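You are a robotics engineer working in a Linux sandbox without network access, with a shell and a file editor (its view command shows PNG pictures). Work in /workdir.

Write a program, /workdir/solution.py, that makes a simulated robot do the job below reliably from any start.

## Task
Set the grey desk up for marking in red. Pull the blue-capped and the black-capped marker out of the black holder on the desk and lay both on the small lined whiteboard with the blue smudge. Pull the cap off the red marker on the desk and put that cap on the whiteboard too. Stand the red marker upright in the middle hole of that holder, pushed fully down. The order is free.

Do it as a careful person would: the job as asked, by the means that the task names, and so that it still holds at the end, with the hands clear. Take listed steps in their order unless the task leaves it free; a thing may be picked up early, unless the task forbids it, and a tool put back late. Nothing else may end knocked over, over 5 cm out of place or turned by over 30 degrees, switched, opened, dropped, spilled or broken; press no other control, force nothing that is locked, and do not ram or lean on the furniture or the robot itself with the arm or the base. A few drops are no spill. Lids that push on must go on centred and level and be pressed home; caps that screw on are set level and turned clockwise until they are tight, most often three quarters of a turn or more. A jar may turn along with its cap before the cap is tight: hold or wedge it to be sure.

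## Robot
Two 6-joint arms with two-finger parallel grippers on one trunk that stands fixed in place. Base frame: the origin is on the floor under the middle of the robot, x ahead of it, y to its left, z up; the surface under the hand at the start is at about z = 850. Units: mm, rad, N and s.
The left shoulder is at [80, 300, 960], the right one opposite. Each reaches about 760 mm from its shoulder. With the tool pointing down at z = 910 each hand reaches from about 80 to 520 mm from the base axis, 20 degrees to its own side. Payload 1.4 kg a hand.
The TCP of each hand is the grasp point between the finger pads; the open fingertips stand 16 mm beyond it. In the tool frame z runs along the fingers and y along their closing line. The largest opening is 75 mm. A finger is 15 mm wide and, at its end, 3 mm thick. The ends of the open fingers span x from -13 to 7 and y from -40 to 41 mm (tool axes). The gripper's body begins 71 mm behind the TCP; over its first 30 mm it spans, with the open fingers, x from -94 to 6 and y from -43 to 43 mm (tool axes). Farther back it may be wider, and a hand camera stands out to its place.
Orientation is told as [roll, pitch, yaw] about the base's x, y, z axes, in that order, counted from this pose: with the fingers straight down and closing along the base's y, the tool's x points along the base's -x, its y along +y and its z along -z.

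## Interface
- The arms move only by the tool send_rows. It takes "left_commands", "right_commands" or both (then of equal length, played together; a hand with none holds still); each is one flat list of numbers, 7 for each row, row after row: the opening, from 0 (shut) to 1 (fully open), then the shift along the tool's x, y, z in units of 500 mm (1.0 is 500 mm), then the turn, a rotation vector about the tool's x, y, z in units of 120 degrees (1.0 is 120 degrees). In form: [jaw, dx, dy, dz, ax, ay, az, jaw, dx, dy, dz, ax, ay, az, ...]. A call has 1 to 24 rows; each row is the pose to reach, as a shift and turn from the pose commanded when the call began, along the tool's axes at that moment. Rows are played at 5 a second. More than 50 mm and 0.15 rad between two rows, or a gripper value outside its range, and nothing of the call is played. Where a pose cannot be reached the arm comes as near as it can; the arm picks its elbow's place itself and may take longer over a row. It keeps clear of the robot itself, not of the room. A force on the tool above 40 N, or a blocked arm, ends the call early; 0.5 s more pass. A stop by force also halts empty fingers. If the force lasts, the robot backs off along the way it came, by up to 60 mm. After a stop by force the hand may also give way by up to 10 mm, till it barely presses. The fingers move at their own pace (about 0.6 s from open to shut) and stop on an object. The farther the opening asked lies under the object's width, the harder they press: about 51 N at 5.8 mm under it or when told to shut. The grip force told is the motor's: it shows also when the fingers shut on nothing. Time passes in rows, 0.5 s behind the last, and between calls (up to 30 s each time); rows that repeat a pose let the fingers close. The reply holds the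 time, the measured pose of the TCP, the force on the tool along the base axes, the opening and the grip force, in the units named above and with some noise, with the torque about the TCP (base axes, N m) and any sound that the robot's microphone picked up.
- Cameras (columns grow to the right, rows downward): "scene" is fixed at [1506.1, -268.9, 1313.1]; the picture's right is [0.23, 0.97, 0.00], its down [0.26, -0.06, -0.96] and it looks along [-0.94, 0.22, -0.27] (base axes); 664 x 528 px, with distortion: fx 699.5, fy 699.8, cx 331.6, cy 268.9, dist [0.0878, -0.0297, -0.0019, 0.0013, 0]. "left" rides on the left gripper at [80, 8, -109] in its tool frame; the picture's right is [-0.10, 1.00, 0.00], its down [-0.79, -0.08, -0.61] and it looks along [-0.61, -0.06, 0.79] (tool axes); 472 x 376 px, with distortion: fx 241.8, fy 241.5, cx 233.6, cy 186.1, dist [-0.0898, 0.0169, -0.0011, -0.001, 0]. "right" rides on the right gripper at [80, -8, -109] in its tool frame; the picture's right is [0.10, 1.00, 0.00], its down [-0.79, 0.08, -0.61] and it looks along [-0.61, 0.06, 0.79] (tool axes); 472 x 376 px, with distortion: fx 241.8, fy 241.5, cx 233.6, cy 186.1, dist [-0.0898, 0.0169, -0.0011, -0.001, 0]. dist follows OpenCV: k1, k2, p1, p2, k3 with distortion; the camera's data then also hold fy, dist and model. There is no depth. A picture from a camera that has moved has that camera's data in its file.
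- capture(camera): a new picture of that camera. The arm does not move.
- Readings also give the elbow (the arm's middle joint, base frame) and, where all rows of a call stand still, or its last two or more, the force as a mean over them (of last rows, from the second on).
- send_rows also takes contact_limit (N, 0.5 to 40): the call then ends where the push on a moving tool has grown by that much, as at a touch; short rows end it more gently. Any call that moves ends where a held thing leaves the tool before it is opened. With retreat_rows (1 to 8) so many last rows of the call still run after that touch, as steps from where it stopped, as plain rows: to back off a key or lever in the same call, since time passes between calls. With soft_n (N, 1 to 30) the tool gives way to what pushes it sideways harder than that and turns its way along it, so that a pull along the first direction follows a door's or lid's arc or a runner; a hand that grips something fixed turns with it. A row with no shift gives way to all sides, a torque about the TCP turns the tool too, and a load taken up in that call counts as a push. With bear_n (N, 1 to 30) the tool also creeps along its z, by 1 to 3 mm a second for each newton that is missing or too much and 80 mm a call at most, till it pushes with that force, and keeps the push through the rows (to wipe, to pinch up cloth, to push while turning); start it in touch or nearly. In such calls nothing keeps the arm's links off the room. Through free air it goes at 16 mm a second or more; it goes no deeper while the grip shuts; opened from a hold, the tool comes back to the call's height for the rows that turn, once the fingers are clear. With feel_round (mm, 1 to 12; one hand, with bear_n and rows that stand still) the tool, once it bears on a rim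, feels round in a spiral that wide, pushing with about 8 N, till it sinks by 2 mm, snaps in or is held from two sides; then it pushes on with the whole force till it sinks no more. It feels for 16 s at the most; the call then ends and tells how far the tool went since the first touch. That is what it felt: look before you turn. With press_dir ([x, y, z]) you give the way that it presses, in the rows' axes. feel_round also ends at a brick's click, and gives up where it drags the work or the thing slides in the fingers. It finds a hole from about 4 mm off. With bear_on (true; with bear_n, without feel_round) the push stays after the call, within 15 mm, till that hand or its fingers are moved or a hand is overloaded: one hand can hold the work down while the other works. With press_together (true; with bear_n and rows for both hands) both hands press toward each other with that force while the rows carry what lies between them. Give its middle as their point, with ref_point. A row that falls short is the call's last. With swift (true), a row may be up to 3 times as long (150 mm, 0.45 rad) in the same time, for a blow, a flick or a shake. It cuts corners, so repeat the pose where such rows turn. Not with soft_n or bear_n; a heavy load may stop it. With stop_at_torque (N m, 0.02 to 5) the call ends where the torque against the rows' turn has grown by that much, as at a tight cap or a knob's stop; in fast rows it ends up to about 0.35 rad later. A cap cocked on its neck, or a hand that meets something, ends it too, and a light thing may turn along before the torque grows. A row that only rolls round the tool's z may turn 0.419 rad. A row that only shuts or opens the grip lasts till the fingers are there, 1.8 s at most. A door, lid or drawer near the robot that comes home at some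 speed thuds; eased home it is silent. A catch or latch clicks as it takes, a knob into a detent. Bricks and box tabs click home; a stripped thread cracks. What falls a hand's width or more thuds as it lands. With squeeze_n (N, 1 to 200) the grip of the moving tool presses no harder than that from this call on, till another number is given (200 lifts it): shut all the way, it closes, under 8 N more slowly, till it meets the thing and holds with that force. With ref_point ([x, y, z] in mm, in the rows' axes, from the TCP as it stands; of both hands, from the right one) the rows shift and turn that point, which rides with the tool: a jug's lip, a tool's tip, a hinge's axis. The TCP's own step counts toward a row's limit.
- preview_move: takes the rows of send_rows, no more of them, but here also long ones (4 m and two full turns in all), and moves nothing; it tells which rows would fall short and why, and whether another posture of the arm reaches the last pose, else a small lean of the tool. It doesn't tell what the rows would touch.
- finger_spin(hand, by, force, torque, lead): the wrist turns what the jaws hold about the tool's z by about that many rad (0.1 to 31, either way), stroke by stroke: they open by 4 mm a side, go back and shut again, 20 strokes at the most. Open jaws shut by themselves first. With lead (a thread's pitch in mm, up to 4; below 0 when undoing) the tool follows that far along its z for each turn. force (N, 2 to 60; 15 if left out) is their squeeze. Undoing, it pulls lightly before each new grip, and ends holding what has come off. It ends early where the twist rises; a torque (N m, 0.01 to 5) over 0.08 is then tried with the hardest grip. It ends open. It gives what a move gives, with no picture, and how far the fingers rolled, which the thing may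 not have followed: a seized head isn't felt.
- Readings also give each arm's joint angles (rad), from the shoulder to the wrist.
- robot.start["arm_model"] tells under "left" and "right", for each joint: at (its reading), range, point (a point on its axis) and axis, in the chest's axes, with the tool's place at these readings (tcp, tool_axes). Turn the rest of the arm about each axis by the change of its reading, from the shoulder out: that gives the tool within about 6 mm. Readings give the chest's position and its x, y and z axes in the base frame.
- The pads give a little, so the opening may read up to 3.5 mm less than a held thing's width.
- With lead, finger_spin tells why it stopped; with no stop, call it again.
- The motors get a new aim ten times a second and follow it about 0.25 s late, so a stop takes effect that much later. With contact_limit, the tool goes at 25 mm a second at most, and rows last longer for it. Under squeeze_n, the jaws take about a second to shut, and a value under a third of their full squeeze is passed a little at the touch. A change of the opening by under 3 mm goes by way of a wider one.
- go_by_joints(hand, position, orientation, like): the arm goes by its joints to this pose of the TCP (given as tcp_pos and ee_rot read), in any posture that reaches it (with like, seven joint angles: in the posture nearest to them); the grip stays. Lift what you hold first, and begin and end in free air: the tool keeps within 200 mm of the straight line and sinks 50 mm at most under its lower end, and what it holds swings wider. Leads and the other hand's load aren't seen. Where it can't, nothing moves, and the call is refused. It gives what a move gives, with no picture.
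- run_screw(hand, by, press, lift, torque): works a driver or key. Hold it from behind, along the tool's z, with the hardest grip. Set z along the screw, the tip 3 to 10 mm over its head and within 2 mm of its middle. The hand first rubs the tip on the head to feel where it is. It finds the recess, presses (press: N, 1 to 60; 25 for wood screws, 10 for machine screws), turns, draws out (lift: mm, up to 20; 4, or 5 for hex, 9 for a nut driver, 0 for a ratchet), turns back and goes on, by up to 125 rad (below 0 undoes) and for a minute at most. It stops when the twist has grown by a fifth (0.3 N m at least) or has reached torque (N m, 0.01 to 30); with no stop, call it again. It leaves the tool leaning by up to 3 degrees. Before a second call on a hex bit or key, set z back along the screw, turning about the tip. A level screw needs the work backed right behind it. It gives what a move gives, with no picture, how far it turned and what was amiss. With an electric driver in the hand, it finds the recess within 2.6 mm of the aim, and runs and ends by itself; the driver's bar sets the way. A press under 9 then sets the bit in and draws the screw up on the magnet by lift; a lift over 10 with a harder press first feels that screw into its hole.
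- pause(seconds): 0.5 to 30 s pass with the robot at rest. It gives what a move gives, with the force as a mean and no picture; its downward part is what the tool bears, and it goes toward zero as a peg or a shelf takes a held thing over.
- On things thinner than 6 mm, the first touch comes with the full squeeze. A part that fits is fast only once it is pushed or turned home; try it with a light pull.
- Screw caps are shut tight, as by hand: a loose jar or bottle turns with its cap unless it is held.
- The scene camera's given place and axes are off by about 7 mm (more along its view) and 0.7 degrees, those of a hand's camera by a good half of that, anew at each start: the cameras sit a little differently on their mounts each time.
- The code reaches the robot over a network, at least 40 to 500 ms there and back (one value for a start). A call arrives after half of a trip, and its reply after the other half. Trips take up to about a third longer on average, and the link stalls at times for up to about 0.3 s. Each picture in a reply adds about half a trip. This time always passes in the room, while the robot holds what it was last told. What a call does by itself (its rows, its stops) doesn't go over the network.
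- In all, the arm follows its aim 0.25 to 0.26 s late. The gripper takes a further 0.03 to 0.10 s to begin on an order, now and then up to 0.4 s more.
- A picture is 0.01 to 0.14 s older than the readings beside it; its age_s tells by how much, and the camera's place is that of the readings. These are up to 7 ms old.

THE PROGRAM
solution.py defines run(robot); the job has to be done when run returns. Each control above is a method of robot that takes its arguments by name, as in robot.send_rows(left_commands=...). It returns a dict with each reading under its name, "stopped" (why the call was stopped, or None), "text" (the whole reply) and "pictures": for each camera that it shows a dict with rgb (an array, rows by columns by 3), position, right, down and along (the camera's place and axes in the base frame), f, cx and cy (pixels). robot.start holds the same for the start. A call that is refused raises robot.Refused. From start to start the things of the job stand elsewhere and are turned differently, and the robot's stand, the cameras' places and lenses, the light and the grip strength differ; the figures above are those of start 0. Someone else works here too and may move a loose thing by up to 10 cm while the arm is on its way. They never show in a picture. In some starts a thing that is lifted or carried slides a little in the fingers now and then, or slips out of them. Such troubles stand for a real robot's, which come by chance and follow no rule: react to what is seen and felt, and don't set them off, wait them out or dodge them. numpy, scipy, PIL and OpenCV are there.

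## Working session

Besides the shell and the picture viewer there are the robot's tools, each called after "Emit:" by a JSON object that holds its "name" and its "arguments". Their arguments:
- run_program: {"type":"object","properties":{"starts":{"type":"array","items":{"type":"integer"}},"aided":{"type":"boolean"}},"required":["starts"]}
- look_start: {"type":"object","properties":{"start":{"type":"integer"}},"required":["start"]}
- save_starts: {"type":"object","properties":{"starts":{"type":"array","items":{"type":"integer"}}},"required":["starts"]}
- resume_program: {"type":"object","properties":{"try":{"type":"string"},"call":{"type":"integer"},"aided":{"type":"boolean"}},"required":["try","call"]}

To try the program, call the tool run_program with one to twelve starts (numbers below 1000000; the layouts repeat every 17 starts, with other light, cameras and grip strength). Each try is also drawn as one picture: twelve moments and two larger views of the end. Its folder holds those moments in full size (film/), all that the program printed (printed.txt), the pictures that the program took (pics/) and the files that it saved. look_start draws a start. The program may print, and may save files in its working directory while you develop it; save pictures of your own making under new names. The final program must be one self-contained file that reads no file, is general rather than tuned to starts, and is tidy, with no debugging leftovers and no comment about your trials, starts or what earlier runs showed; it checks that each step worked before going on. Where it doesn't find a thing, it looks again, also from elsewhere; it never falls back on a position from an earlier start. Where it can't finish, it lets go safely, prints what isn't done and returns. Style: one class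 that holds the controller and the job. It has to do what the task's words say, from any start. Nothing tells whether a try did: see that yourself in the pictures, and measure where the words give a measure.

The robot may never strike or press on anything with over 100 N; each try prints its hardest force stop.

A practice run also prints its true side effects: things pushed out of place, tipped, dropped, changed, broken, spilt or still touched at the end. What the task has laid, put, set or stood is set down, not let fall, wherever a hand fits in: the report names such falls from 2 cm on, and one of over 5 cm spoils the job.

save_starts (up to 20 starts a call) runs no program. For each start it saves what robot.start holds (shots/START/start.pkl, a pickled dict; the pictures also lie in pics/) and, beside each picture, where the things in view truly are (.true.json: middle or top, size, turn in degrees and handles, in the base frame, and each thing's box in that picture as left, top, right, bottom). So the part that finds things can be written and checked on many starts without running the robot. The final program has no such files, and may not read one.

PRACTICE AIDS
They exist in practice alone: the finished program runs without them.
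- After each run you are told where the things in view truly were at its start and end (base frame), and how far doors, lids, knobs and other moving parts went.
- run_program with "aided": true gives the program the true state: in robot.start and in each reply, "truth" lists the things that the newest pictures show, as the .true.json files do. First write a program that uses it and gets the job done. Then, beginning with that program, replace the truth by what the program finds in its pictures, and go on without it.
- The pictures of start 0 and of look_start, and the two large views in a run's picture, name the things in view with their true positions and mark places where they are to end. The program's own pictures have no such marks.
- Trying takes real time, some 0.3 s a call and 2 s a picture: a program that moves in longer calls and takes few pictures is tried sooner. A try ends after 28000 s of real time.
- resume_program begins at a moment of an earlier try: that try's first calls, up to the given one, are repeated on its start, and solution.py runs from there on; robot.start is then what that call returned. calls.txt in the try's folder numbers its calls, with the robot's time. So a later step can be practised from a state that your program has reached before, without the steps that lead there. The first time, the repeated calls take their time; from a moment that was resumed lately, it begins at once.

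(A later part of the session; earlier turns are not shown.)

Emit:
{"name": "run_program", "arguments": {"starts": [136,137,138,140,141,142,143,144], "aided": true}}

```text
start 136: the program ran to its end; ended at 358 s after 244 calls; force stops 0; side effects: desk marker blue/cap was dropped, not set down; desk marker red/cap was dropped, not set down; desk marker blue was dropped, not set down; picture: runs/018_start136/film.png
truly, at the start (base frame, mm): blue marker middle [600.0, -43.0, 948.0], turned -90.0 degrees; lap whiteboard middle [463.0, 185.0, 852.0], turned -92.0 degrees; black marker middle [600.0, -120.0, 948.0], turned -50.0 degrees; red marker middle [519.0, -134.0, 856.0], turned 0.0 degrees; lap whiteboard top [463.0, 185.0, 855.0], turned -92.0 degrees; desk marker holder second hole top [600.0, -81.0, 882.0], turned -90.0 degrees; marker cap middle [519.0, -78.0, 857.0], turned 0.0 degrees; marker cap middle [600.0, -120.0, 1004.0], turned -50.0 degrees; desk marker holder middle [600.0, -70.0, 881.0], turned -90.0 degrees; marker cap middle [600.0, -43.0, 1004.0], turned -90.0 degrees; board eraser middle [710.0, 65.0, 865.0], turned -6.0 degrees; board cleaner spray middle [720.0, 505.0, 962.0], turned 60.0 degrees
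truly, at the end (base frame, mm): blue marker middle [449.0, 122.0, 861.0], turned -128.0 degrees; lap whiteboard middle [463.0, 185.0, 852.0], turned -92.0 degrees; black marker middle [462.0, 224.0, 861.0], turned -157.0 degrees; red marker middle [607.0, -78.0, 948.0], turned -103.0 degrees; lap whiteboard top [463.0, 185.0, 855.0], turned -92.0 degrees; desk marker holder second hole top [605.0, -79.0, 882.0], turned -91.0 degrees; marker cap middle [482.0, 171.0, 862.0], turned -157.0 degrees; marker cap middle [406.0, 158.0, 862.0], turned -128.0 degrees; marker cap middle [625.0, 118.0, 857.0], turned -95.0 degrees; desk marker holder middle [605.0, -68.0, 881.0], turned -91.0 degrees; board eraser middle [710.0, 65.0, 865.0], turned -6.0 degrees; pendant reset key middle [752.0, -534.0, 897.0], slid to -0.0 (shut 0.0, open 2.0); teach pendant middle [799.0, -513.0, 881.0], turned -89.0 degrees
truly, parts that move: board cleaner spray trigger turns from 0 (shut) to 20 (open) degrees: -0 at the start, -0 to -0 on the way, -0 at the end; pendant reset key slides from 0 (shut) to 2 (open) mm: -0 at the start, -0 to -0 on the way, -0 at the end; laptop space bar slides from 0 (shut) to 2 (open) mm: -0 at the start, -0 to -0 on the way, -0 at the end
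   FAULT [34] blue pull steer 0 1.0
   !! [34] heard: thud
Could not lay blue on the whiteboard: blue slipped out of the fingers.
   !! [125] heard: pop
   FAULT [130] cap lay travel 0 0.5
   !! [130] heard: thud, thud
Could not lay cap on the whiteboard: cap slipped out of the fingers.
Could not lay cap on the whiteboard: no free hand reaches cap.
Could not lay cap on the whiteboard: no free hand reaches cap.
Could not lay cap on the whiteboard: no free hand reaches cap.
Could not lay cap on the whiteboard: no free hand reaches cap.
Could not lay cap on the whiteboard: no free hand reaches cap.
Could not lay cap on the whiteboard: no free hand reaches cap.
Could not lay cap on the whiteboard: no free hand reaches cap.
Could not lay cap on the whiteboard: no free hand reaches cap.
Could not lay cap on the whiteboard: no free hand reaches cap.
Could not lay cap on the whiteboard: no free hand reaches cap.
Could not lay cap on the whiteboard: no free hand reaches cap.
Not done: lay cap on the whiteboard; check the desk.
calls 245 pictures 104 real s 746 cpu 80

start 137: the program ran to its end; ended at 1443 s after 574 calls; force stops 0; side effects: desk holder was pushed out of place; picture: runs/018_start137/film.png
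truly, at the start (base frame, mm): blue marker middle [600.0, -93.0, 948.0], turned -90.0 degrees; lap whiteboard middle [468.0, 86.0, 852.0], turned 2.0 degrees; black marker middle [600.0, -170.0, 948.0], turned -50.0 degrees; red marker middle [519.0, -184.0, 856.0], turned 0.0 degrees; lap whiteboard top [468.0, 86.0, 855.0], turned 2.0 degrees; desk marker holder second hole top [600.0, -131.0, 882.0], turned -90.0 degrees; marker cap middle [519.0, -128.0, 857.0], turned 0.0 degrees; marker cap middle [600.0, -170.0, 1004.0], turned -50.0 degrees; desk marker holder middle [600.0, -120.0, 881.0], turned -90.0 degrees; marker cap middle [600.0, -93.0, 1004.0], turned -90.0 degrees; board cleaner spray middle [720.0, 455.0, 962.0], turned 60.0 degrees; board eraser middle [710.0, 15.0, 865.0], turned -6.0 degrees
truly, at the end (base frame, mm): blue marker middle [437.0, 102.0, 861.0], turned -31.0 degrees; lap whiteboard middle [463.0, 120.0, 852.0], turned 3.0 degrees; black marker middle [504.0, 116.0, 861.0], turned -27.0 degrees; lap whiteboard top [463.0, 120.0, 855.0], turned 3.0 degrees; desk marker holder second hole top [454.0, -70.0, 882.0], turned -82.0 degrees; marker cap middle [383.0, 159.0, 862.0], turned -110.0 degrees; marker cap middle [465.0, 150.0, 862.0], turned -31.0 degrees; marker cap middle [532.0, 165.0, 862.0], turned -27.0 degrees; desk marker holder middle [452.0, -59.0, 881.0], turned -82.0 degrees; board cleaner spray trigger middle [705.0, 428.0, 1030.0], turned to -0.0 degrees (shut 0.0, open 20.0); board cleaner spray middle [720.0, 455.0, 962.0], turned 60.0 degrees; board eraser middle [710.0, 15.0, 865.0], turned -6.0 degrees; used paper cup middle [825.0, 460.0, 906.0], turned -90.0 degrees; pendant reset key middle [752.0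, -584.0, 897.0], slid to -0.0 (shut 0.0, open 2.0)
truly, parts that move: board cleaner spray trigger turns from 0 (shut) to 20 (open) degrees: -0 at the start, -0 to -0 on the way, -0 at the end; pendant reset key slides from 0 (shut) to 2 (open) mm: -0 at the start, -0 to -0 on the way, -0 at the end; laptop space bar slides from 0 (shut) to 2 (open) mm: -0 at the start, -0 to -0 on the way, -0 at the end
   FAULT [33] blue pull steer 0 0.8
Could not pull the cap off red: the fingers missed red (gap 0 mm).
Could not pull the cap off red: the fingers missed red (gap 0 mm).
   !! [147] heard: pop
   FAULT [149] open red park 0 0.5
   !! [149] heard: thud
Could not lay cap on the whiteboard: red slipped out of the fingers.
Could not stand red in the middle hole: red was not found.
Could not stand red in the middle hole: red was not found.
Could not stand red in the middle hole: red is not where it was seen.
Could not stand red in the middle hole: red was not found.
Could not stand red in the middle hole: red was not found.
Could not stand red in the middle hole: red was not found.
Could not stand red in the middle hole: red was not found.
Could not stand red in the middle hole: red was not found.
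Could not stand red in the middle hole: red is not where it was seen.
Could not stand red in the middle hole: red was not found.
Could not stand red in the middle hole: red was not found.
Could not stand red in the middle hole: red is not where it was seen.
Not done: stand red in the middle hole; check the desk.
calls 575 pictures 237 real s 2889 cpu 261

start 138: the program ran to its end; ended at 1225 s after 742 calls; force stops 0; side effects: none; picture: runs/018_start138/film.png
truly, at the start (base frame, mm): blue marker middle [550.0, -43.0, 948.0], turned -90.0 degrees; lap whiteboard middle [442.0, 252.0, 852.0], turned 2.0 degrees; black marker middle [550.0, -120.0, 948.0], turned -50.0 degrees; red marker middle [469.0, -134.0, 856.0], turned 0.0 degrees; lap whiteboard top [442.0, 252.0, 855.0], turned 2.0 degrees; desk marker holder second hole top [550.0, -81.0, 882.0], turned -90.0 degrees; marker cap middle [469.0, -78.0, 857.0], turned 0.0 degrees; marker cap middle [550.0, -120.0, 1004.0], turned -50.0 degrees; desk marker holder middle [550.0, -70.0, 881.0], turned -90.0 degrees; marker cap middle [550.0, -43.0, 1004.0], turned -90.0 degrees; board eraser middle [660.0, 65.0, 865.0], turned -6.0 degrees; board cleaner spray middle [670.0, 505.0, 962.0], turned 60.0 degrees; pendant reset key middle [702.0, -534.0, 897.0], slid to -0.0 (shut 0.0, open 2.0); teach pendant middle [749.0, -513.0, 881.0], turned -89.0 degrees; used paper cup middle [775.0, 510.0, 906.0], turned -90.0 degrees
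truly, at the end (base frame, mm): blue marker middle [417.0, 244.0, 861.0], turned -40.0 degrees; lap whiteboard middle [441.0, 252.0, 852.0], turned 2.0 degrees; black marker middle [490.0, 248.0, 861.0], turned -42.0 degrees; red marker middle [552.0, -81.0, 948.0], turned 138.0 degrees; lap whiteboard top [441.0, 252.0, 855.0], turned 2.0 degrees; desk marker holder second hole top [551.0, -81.0, 882.0], turned -90.0 degrees; marker cap middle [453.0, 287.0, 862.0], turned -40.0 degrees; marker cap middle [390.0, 311.0, 862.0], turned -89.0 degrees; marker cap middle [526.0, 291.0, 862.0], turned -42.0 degrees; desk marker holder middle [551.0, -70.0, 881.0], turned -90.0 degrees; board cleaner spray trigger middle [655.0, 478.0, 1030.0], turned to -0.0 degrees (shut 0.0, open 20.0); board cleaner spray middle [670.0, 505.0, 962.0], turned 60.0 degrees; board eraser middle [660.0, 65.0, 865.0], turned -6.0 degrees; pendant reset key middle [702.0, -534.0, 897.0], slid to -0.0 (shut 0.0, open 2.0); teach pendant middle [749.0, -513.0, 881.0], turned -89.0 degrees; used paper cup middle [775.0, 510.0, 906.0], turned -90.0 degrees
truly, parts that move: pendant reset key slides from 0 (shut) to 2 (open) mm: -0 at the start, -0 to -0 on the way, -0 at the end; board cleaner spray trigger turns from 0 (shut) to 20 (open) degrees: -0 at the start, -0 to -0 on the way, -0 at the end; laptop space bar slides from 0 (shut) to 2 (open) mm: -0 at the start, -0 to -0 on the way, -0 at the end
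   FAULT [63] black lay travel 0 0.15
   !! [63] heard: thud
Could not lay black on the whiteboard: black slipped out of the fingers.
   FAULT [157] red uncap travel 0 0.6
   !! [157] heard: thud
Could not pull the cap off red: red slipped out of the fingers.
Could not pull the cap off red: the red marker does not sit well in the right hand.
Could not pull the cap off red: the red marker does not sit well in the right hand.
Could not pull the cap off red: the red marker does not sit well in the right hand.
Could not pull the cap off red: red is not where it was seen.
Could not pull the cap off red: the red marker does not sit well in the right hand.
   !! [694] heard: pop
The desk is set up.
calls 743 pictures 219 real s 2251 cpu 123

start 140: the program ran to its end; ended at 1129 s after 515 calls; force stops 0; side effects: none; picture: runs/018_start140/film.png
truly, at the start (base frame, mm): blue marker middle [600.0, -43.0, 948.0], turned -90.0 degrees; lap whiteboard middle [466.0, 182.0, 852.0], turned 0.0 degrees; black marker middle [600.0, -120.0, 948.0], turned -50.0 degrees; red marker middle [519.0, -134.0, 856.0], turned 0.0 degrees; lap whiteboard top [466.0, 182.0, 855.0], turned 0.0 degrees; desk marker holder second hole top [600.0, -81.0, 882.0], turned -90.0 degrees; marker cap middle [519.0, -78.0, 857.0], turned 0.0 degrees; marker cap middle [600.0, -120.0, 1004.0], turned -50.0 degrees; desk marker holder middle [600.0, -70.0, 881.0], turned -90.0 degrees; marker cap middle [600.0, -43.0, 1004.0], turned -90.0 degrees; board cleaner spray middle [720.0, 505.0, 962.0], turned 60.0 degrees; board eraser middle [710.0, 65.0, 865.0], turned -6.0 degrees; pendant reset key middle [752.0, -534.0, 897.0], slid to -0.0 (shut 0.0, open 2.0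)
truly, at the end (base frame, mm): blue marker middle [448.0, 177.0, 861.0], turned -40.0 degrees; lap whiteboard middle [466.0, 182.0, 852.0], turned 0.0 degrees; black marker middle [528.0, 188.0, 861.0], turned 150.0 degrees; red marker middle [669.0, -126.0, 855.0], turned 153.0 degrees; lap whiteboard top [466.0, 182.0, 855.0], turned 0.0 degrees; desk marker holder second hole top [600.0, -81.0, 882.0], turned -90.0 degrees; marker cap middle [485.0, 220.0, 862.0], turned -40.0 degrees; marker cap middle [388.0, 211.0, 862.0], turned 80.0 degrees; marker cap middle [499.0, 139.0, 862.0], turned 150.0 degrees; desk marker holder middle [600.0, -70.0, 881.0], turned -90.0 degrees; pendant reset key middle [752.0, -534.0, 897.0], slid to -0.0 (shut 0.0, open 2.0); board eraser middle [710.0, 65.0, 865.0], turned -6.0 degrees; used paper cup middle [825.0, 510.0, 906.0], turned -90.0 degrees; teach pendant middle [799.0, -513.0, 881.0], turned -89.0 degrees
truly, parts that move: pendant reset key slides from 0 (shut) to 2 (open) mm: -0 at the start, -0 to -0 on the way, -0 at the end; board cleaner spray trigger turns from 0 (shut) to 20 (open) degrees: -0 at the start, -0 to -0 on the way, -0 at the end; laptop space bar slides from 0 (shut) to 2 (open) mm: -0 at the start, -0 to -0 on the way, -0 at the end
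   FAULT [67] black lay travel 0 0.8
Could not lay black on the whiteboard: black slipped out of the fingers.
   !! [133] heard: pop
   FAULT [151] open red stand_red travel 0 0.9
   !! [151] heard: thud
Could not stand red in the middle hole: red slipped out of the fingers.
Could not stand red in the middle hole: red was not found.
Could not stand red in the middle hole: red was not found.
Could not stand red in the middle hole: red was not found.
Could not stand red in the middle hole: red was not found.
Could not stand red in the middle hole: red was not found.
Could not stand red in the middle hole: red was not found.
Could not stand red in the middle hole: red was not found.
Could not stand red in the middle hole: red was not found.
Could not stand red in the middle hole: red was not found.
Could not stand red in the middle hole: red is not where it was seen.
Could not stand red in the middle hole: red is not where it was seen.
Not done: stand red in the middle hole; check the desk.
calls 516 pictures 207 real s 1913 cpu 226

start 141: the program ran to its end; ended at 344 s after 219 calls; force stops 0; side effects: none; picture: runs/018_start141/film.png
truly, at the start (base frame, mm): blue marker middle [550.0, -43.0, 948.0], turned -90.0 degrees; lap whiteboard middle [471.0, 255.0, 852.0], turned 176.0 degrees; black marker middle [550.0, -120.0, 948.0], turned -50.0 degrees; red marker middle [469.0, -134.0, 856.0], turned 0.0 degrees; lap whiteboard top [471.0, 255.0, 855.0], turned 176.0 degrees; desk marker holder second hole top [550.0, -81.0, 882.0], turned -90.0 degrees; marker cap middle [469.0, -78.0, 857.0], turned 0.0 degrees; marker cap middle [550.0, -120.0, 1004.0], turned -50.0 degrees; desk marker holder middle [550.0, -70.0, 881.0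], turned -90.0 degrees; marker cap middle [550.0, -43.0, 1004.0], turned -90.0 degrees; board cleaner spray middle [670.0, 505.0, 962.0], turned 60.0 degrees; board eraser middle [660.0, 65.0, 865.0], turned -6.0 degrees; pendant reset key middle [702.0, -534.0, 897.0], slid to -0.0 (shut 0.0, open 2.0); teach pendant middle [749.0, -513.0, 881.0], turned -89.0 degrees; used paper cup middle [775.0, 510.0, 906.0], turned -90.0 degrees
truly, at the end (base frame, mm): blue marker middle [451.0, 264.0, 861.0], turned -149.0 degrees; lap whiteboard middle [468.0, 254.0, 852.0], turned 176.0 degrees; black marker middle [518.0, 265.0, 861.0], turned -150.0 degrees; red marker middle [552.0, -81.0, 948.0], turned -135.0 degrees; lap whiteboard top [468.0, 254.0, 855.0], turned 176.0 degrees; desk marker holder second hole top [550.0, -81.0, 882.0], turned -90.0 degrees; marker cap middle [480.0, 216.0, 862.0], turned -149.0 degrees; marker cap middle [407.0, 182.0, 862.0], turned 178.0 degrees; marker cap middle [548.0, 217.0, 862.0], turned -150.0 degrees; desk marker holder middle [550.0, -70.0, 881.0], turned -90.0 degrees; board cleaner spray trigger middle [655.0, 478.0, 1030.0], turned to -0.0 degrees (shut 0.0, open 20.0); board cleaner spray middle [670.0, 505.0, 962.0], turned 60.0 degrees; board eraser middle [660.0, 65.0, 865.0], turned -6.0 degrees; pendant reset key middle [702.0, -534.0, 897.0], slid to -0.0 (shut 0.0, open 2.0); teach pendant middle [749.0, -513.0, 881.0], turned -89.0 degrees; used paper cup middle [775.0, 510.0, 906.0], turned -90.0 degrees
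truly, parts that move: pendant reset key slides from 0 (shut) to 2 (open) mm: -0 at the start, -0 to -0 on the way, -0 at the end; board cleaner spray trigger turns from 0 (shut) to 20 (open) degrees: -0 at the start, -0 to -0 on the way, -0 at the end; laptop space bar slides from 0 (shut) to 2 (open) mm: -0 at the start, -0 to -0 on the way, -0 at the end
   FAULT [93] red pick steer 0 0.9
Could not pull the cap off red: red slipped out of the fingers.
   !! [125] heard: pop
   FAULT [126] cap uncap steer 0 0.5
   !! [126] heard: thud
Could not pull the cap off red: cap slipped out of the fingers.
Could not lay cap on the whiteboard: no free hand reaches cap.
Could not lay cap on the whiteboard: no free hand reaches cap.
Could not lay cap on the whiteboard: no free hand reaches cap.
The desk is set up.
calls 220 pictures 85 real s 713 cpu 42

start 142: the program ran to its end; ended at 349 s after 238 calls; force stops 0; side effects: none; picture: runs/018_start142/film.png
truly, at the start (base frame, mm): blue marker middle [550.0, -43.0, 948.0], turned -90.0 degrees; lap whiteboard middle [465.0, 188.0, 852.0], turned -93.0 degrees; black marker middle [550.0, -120.0, 948.0], turned -50.0 degrees; red marker middle [469.0, -134.0, 856.0], turned 0.0 degrees; lap whiteboard top [465.0, 188.0, 855.0], turned -93.0 degrees; desk marker holder second hole top [550.0, -81.0, 882.0], turned -90.0 degrees; marker cap middle [469.0, -78.0, 857.0], turned 0.0 degrees; marker cap middle [550.0, -120.0, 1004.0], turned -50.0 degrees; desk marker holder middle [550.0, -70.0, 881.0], turned -90.0 degrees; marker cap middle [550.0, -43.0, 1004.0], turned -90.0 degrees; board cleaner spray middle [670.0, 505.0, 962.0], turned 60.0 degrees; board eraser middle [660.0,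 65.0, 865.0], turned -6.0 degrees; pendant reset key middle [702.0, -534.0, 897.0], slid to -0.0 (shut 0.0, open 2.0); teach pendant middle [749.0, -513.0, 881.0], turned -89.0 degrees; used paper cup middle [775.0, 510.0, 906.0], turned -90.0 degrees
truly, at the end (base frame, mm): blue marker middle [439.0, 91.0, 861.0], turned -107.0 degrees; lap whiteboard middle [466.0, 188.0, 852.0], turned -92.0 degrees; black marker middle [465.0, 195.0, 861.0], turned 163.0 degrees; red marker middle [551.0, -80.0, 948.0], turned 68.0 degrees; lap whiteboard top [466.0, 188.0, 855.0], turned -92.0 degrees; desk marker holder second hole top [549.0, -82.0, 882.0], turned -89.0 degrees; marker cap middle [421.0, 251.0, 862.0], turned 131.0 degrees; marker cap middle [446.0, 142.0, 862.0], turned 163.0 degrees; marker cap middle [493.0, 74.0, 862.0], turned -107.0 degrees; desk marker holder middle [549.0, -70.0, 881.0], turned -89.0 degrees; board cleaner spray middle [670.0, 505.0, 962.0], turned 60.0 degrees; board eraser middle [660.0, 66.0, 865.0], turned -7.0 degrees; pendant reset key middle [702.0, -534.0, 897.0], slid to -0.0 (shut 0.0, open 2.0); teach pendant middle [749.0, -513.0, 881.0], turned -89.0 degrees; used paper cup middle [775.0, 510.0, 906.0], turned -90.0 degrees
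truly, parts that move: pendant reset key slides from 0 (shut) to 2 (open) mm: -0 at the start, -0 to -0 on the way, -0 at the end; board cleaner spray trigger turns from 0 (shut) to 20 (open) degrees: -0 at the start, -0 to -0 on the way, -0 at the end; laptop space bar slides from 0 (shut) to 2 (open) mm: -0 at the start, -0 to -0 on the way, -0 at the end
   FAULT [39] blue lay travel 0 0.4
Could not lay blue on the whiteboard: blue slipped out of the fingers.
Could not lay blue on the whiteboard: the fingers missed blue (gap 0 mm).
Could not lay blue on the whiteboard: no free hand reaches blue.
   FAULT [121] red uncap travel 0 1.0
   !! [121] heard: thud
Could not pull the cap off red: red slipped out of the fingers.
   !! [152] heard: pop
The desk is set up.
calls 239 pictures 84 real s 721 cpu 43

start 143: the program ran to its end; ended at 843 s after 429 calls; force stops 0; side effects: none; picture: runs/018_start143/film.png
truly, at the start (base frame, mm): blue marker middle [550.0, -43.0, 948.0], turned -90.0 degrees; lap whiteboard middle [438.0, 208.0, 852.0], turned -104.0 degrees; black marker middle [550.0, -120.0, 948.0], turned -50.0 degrees; red marker middle [469.0, -134.0, 856.0], turned 0.0 degrees; lap whiteboard top [438.0, 208.0, 855.0], turned -104.0 degrees; desk marker holder second hole top [550.0, -81.0, 882.0], turned -90.0 degrees; marker cap middle [469.0, -78.0, 857.0], turned 0.0 degrees; marker cap middle [550.0, -120.0, 1004.0], turned -50.0 degrees; desk marker holder middle [550.0, -70.0, 881.0], turned -90.0 degrees; marker cap middle [550.0, -43.0, 1004.0], turned -90.0 degrees; board cleaner spray middle [670.0, 505.0, 962.0], turned 60.0 degrees; board eraser middle [660.0, 65.0, 865.0], turned -6.0 degrees; pendant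 reset key middle [702.0, -534.0, 897.0], slid to -0.0 (shut 0.0, open 2.0); teach pendant middle [749.0, -513.0, 881.0], turned -89.0 degrees; used paper cup middle [775.0, 510.0, 906.0], turned -90.0 degrees
truly, at the end (base frame, mm): blue marker middle [439.0, 217.0, 861.0], turned -180.0 degrees; lap whiteboard middle [437.0, 208.0, 852.0], turned -105.0 degrees; black marker middle [597.0, -219.0, 856.0], turned -124.0 degrees; red marker middle [583.0, -79.0, 917.0], turned -90.0 degrees; lap whiteboard top [437.0, 208.0, 855.0], turned -105.0 degrees; desk marker holder second hole top [550.0, -81.0, 882.0], turned -90.0 degrees; marker cap middle [390.0, 193.0, 862.0], turned -170.0 degrees; marker cap middle [439.0, 161.0, 862.0], turned -180.0 degrees; marker cap middle [643.0, -251.0, 857.0], turned -124.0 degrees; desk marker holder middle [550.0, -70.0, 881.0], turned -90.0 degrees; board eraser middle [660.0, 65.0, 865.0], turned -6.0 degrees; pendant reset key middle [702.0, -534.0, 897.0], slid to -0.0 (shut 0.0, open 2.0); teach pendant middle [749.0, -513.0, 881.0], turned -89.0 degrees
truly, parts that move: pendant reset key slides from 0 (shut) to 2 (open) mm: -0 at the start, -0 to -0 on the way, -0 at the end; board cleaner spray trigger turns from 0 (shut) to 20 (open) degrees: -0 at the start, -0 to -0 on the way, -0 at the end; laptop space bar slides from 0 (shut) to 2 (open) mm: -0 at the start, -0 to -0 on the way, -0 at the end; pendant teach switch turns from 0 (shut) to 70 (open) degrees: 0 at the start, 0 to 0 on the way, 0 at the end
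   FAULT [68] black pull steer 0 0.3
   !! [68] heard: thud
Could not lay black on the whiteboard: black slipped out of the fingers.
Could not lay black on the whiteboard: no free hand reaches black.
Could not lay black on the whiteboard: no free hand reaches black.
   !! [126] heard: pop
   FAULT [149] open red stand_red steer 0 0.9
Could not stand red in the middle hole: red slipped out of the fingers.
Could not stand red in the middle hole: no free hand reaches red.
Could not stand red in the middle hole: no free hand reaches red.
Could not lay black on the whiteboard: no free hand reaches black.
Could not lay black on the whiteboard: no free hand reaches black.
Could not lay black on the whiteboard: no free hand reaches black.
Could not stand red in the middle hole: no free hand reaches red.
Could not stand red in the middle hole: no free hand reaches red.
Could not stand red in the middle hole: no free hand reaches red.
Could not lay black on the whiteboard: no free hand reaches black.
Could not lay black on the whiteboard: no free hand reaches black.
Could not lay black on the whiteboard: no free hand reaches black.
Could not stand red in the middle hole: no free hand reaches red.
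Could not stand red in the middle hole: no free hand reaches red.
Could not stand red in the middle hole: no free hand reaches red.
Could not lay black on the whiteboard: no free hand reaches black.
Could not lay black on the whiteboard: no free hand reaches black.
Could not lay black on the whiteboard: no free hand reaches black.
Could not stand red in the middle hole: no free hand reaches red.
Could not stand red in the middle hole: no free hand reaches red.
Could not stand red in the middle hole: no free hand reaches red.
Not done: lay black on the whiteboard; stand red in the middle hole; check the desk.
calls 430 pictures 181 real s 1487 cpu 138

start 144: the program ran to its end; ended at 475 s after 296 calls; force stops 0; side effects: lap board was pushed out of place; desk holder was pushed out of place; picture: runs/018_start144/film.png
truly, at the start (base frame, mm): blue marker middle [600.0, -93.0, 948.0], turned -90.0 degrees; lap whiteboard middle [471.0, 176.0, 852.0], turned 104.0 degrees; black marker middle [600.0, -170.0, 948.0], turned -50.0 degrees; red marker middle [519.0, -184.0, 856.0], turned 0.0 degrees; lap whiteboard top [471.0, 176.0, 855.0], turned 104.0 degrees; desk marker holder second hole top [600.0, -131.0, 882.0], turned -90.0 degrees; marker cap middle [519.0, -128.0, 857.0], turned 0.0 degrees; marker cap middle [600.0, -170.0, 1004.0], turned -50.0 degrees; desk marker holder middle [600.0, -120.0, 881.0], turned -90.0 degrees; marker cap middle [600.0, -93.0, 1004.0], turned -90.0 degrees; board cleaner spray middle [720.0, 455.0, 962.0], turned 60.0 degrees; board eraser middle [710.0, 15.0, 865.0], turned -6.0 degrees
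truly, at the end (base frame, mm): blue marker middle [457.0, 252.0, 861.0], turned -9.0 degrees; lap whiteboard middle [469.0, 264.0, 852.0], turned 103.0 degrees; black marker middle [505.0, 249.0, 861.0], turned 173.0 degrees; red marker middle [567.0, -156.0, 855.0], turned -63.0 degrees; marker cap middle [421.0, 313.0, 862.0], turned -19.0 degrees; marker cap middle [466.0, 307.0, 862.0], turned -9.0 degrees; marker cap middle [496.0, 194.0, 862.0], turned 174.0 degrees; desk marker holder middle [576.0, 204.0, 886.0], turned 122.0 degrees; board eraser middle [710.0, 15.0, 865.0], turned -6.0 degrees; pendant reset key middle [752.0, -584.0, 897.0], slid to -0.0 (shut 0.0, open 2.0)
truly, parts that move: board cleaner spray trigger turns from 0 (shut) to 20 (open) degrees: -0 at the start, -0 to -0 on the way, -0 at the end; pendant reset key slides from 0 (shut) to 2 (open) mm: -0 at the start, -0 to -0 on the way, -0 at the end; laptop space bar slides from 0 (shut) to 2 (open) mm: -0 at the start, -0 to -0 on the way, -0 at the end
   FAULT [61] black pull steer 0 0.45
   !! [137] heard: pop
   FAULT [156] open red stand_red travel 0 0.4
Could not stand red in the middle hole: red slipped out of the fingers.
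Could not stand red in the middle hole: the fingers missed red (gap 0 mm).
Could not stand red in the middle hole: no free hand reaches red.
Could not stand red in the middle hole: no free hand reaches red.
Could not stand red in the middle hole: no free hand reaches red.
Could not stand red in the middle hole: no free hand reaches red.
Could not stand red in the middle hole: no free hand reaches red.
Could not stand red in the middle hole: no free hand reaches red.
Could not stand red in the middle hole: no free hand reaches red.
Could not stand red in the middle hole: no free hand reaches red.
Could not stand red in the middle hole: no free hand reaches red.
Could not stand red in the middle hole: no free hand reaches red.
Not done: stand red in the middle hole; check the desk.
calls 297 pictures 132 real s 1012 cpu 101
```

```bash
cd /workdir; ls; ls dev; wc -l dev/core.py; cat dev/faults.py; cat dev/build.sh
```

```text
dev
pics
runs
shots
solution.py
start0
an1.py
an2.py
an3.py
base0.py
base1.py
build.sh
calls.py
collect.py
core.py
core_v1.py
core_v2.py
core_v3.py
core_v4.py
core_v4b.py
core_v5.py
draw.py
e1.py
e2.py
e3.py
e4.py
ed.py
ev.py
faults.py
fing.py
kin.py
logs.py
mont.py
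off.py
p1.py
p10.py
p11.py
p12.py
p13.py
p14.py
p15.py
p16.py
p17.py
p18.py
p19.py
p2.py
p20.py
p21.py
p22.py
p23.py
p24.py
p3.py
p4.py
p5.py
p6.py
p7.py
p8.py
p9.py
replay.py
rp.py
sh.py
solution_run017.py
t1.py
t10.py
t11.py
t2.py
t3.py
t4.py
t5.py
t6.py
t7.py
t8.py
t9.py
tail.py
v1.py
vis0.py
1381 dev/core.py
FAULTS = {
 0: [('blue', 'pull steer', 1, 1.0), ('cap', 'lay travel', 0, 0.5)],
 1: [('blue', 'pull steer', 0, 0.8), ('open red', 'park', 0, 0.5)],
 2: [('black', 'lay travel', 0, 0.15), ('red', 'uncap travel', 0, 0.6)],
 4: [('black', 'lay travel', 0, 0.8), ('open red', 'stand_red travel', 0, 0.9)],
 5: [('red', 'pick steer', 0, 0.9), ('cap', 'uncap steer', 0, 0.5)],
 6: [('blue', 'lay travel', 0, 0.4), ('red', 'uncap travel', 0, 1.0)],
 7: [('black', 'pull steer', 1, 0.3), ('open red', 'stand_red steer', 0, 0.9)],
 8: [('black', 'pull steer', 0, 0.45), ('open red', 'stand_red travel', 0, 0.4)],
}
#!/bin/bash
# build.sh dev | final
cd /workdir/dev
if [ "$1" = final ]; then grep -v '# DBG$' core.py > ../solution.py; else cat core.py faults.py tail.py > ../solution.py; fi
python3 -m py_compile ../solution.py && wc -l ../solution.py; rm -rf ../__pycache__
```

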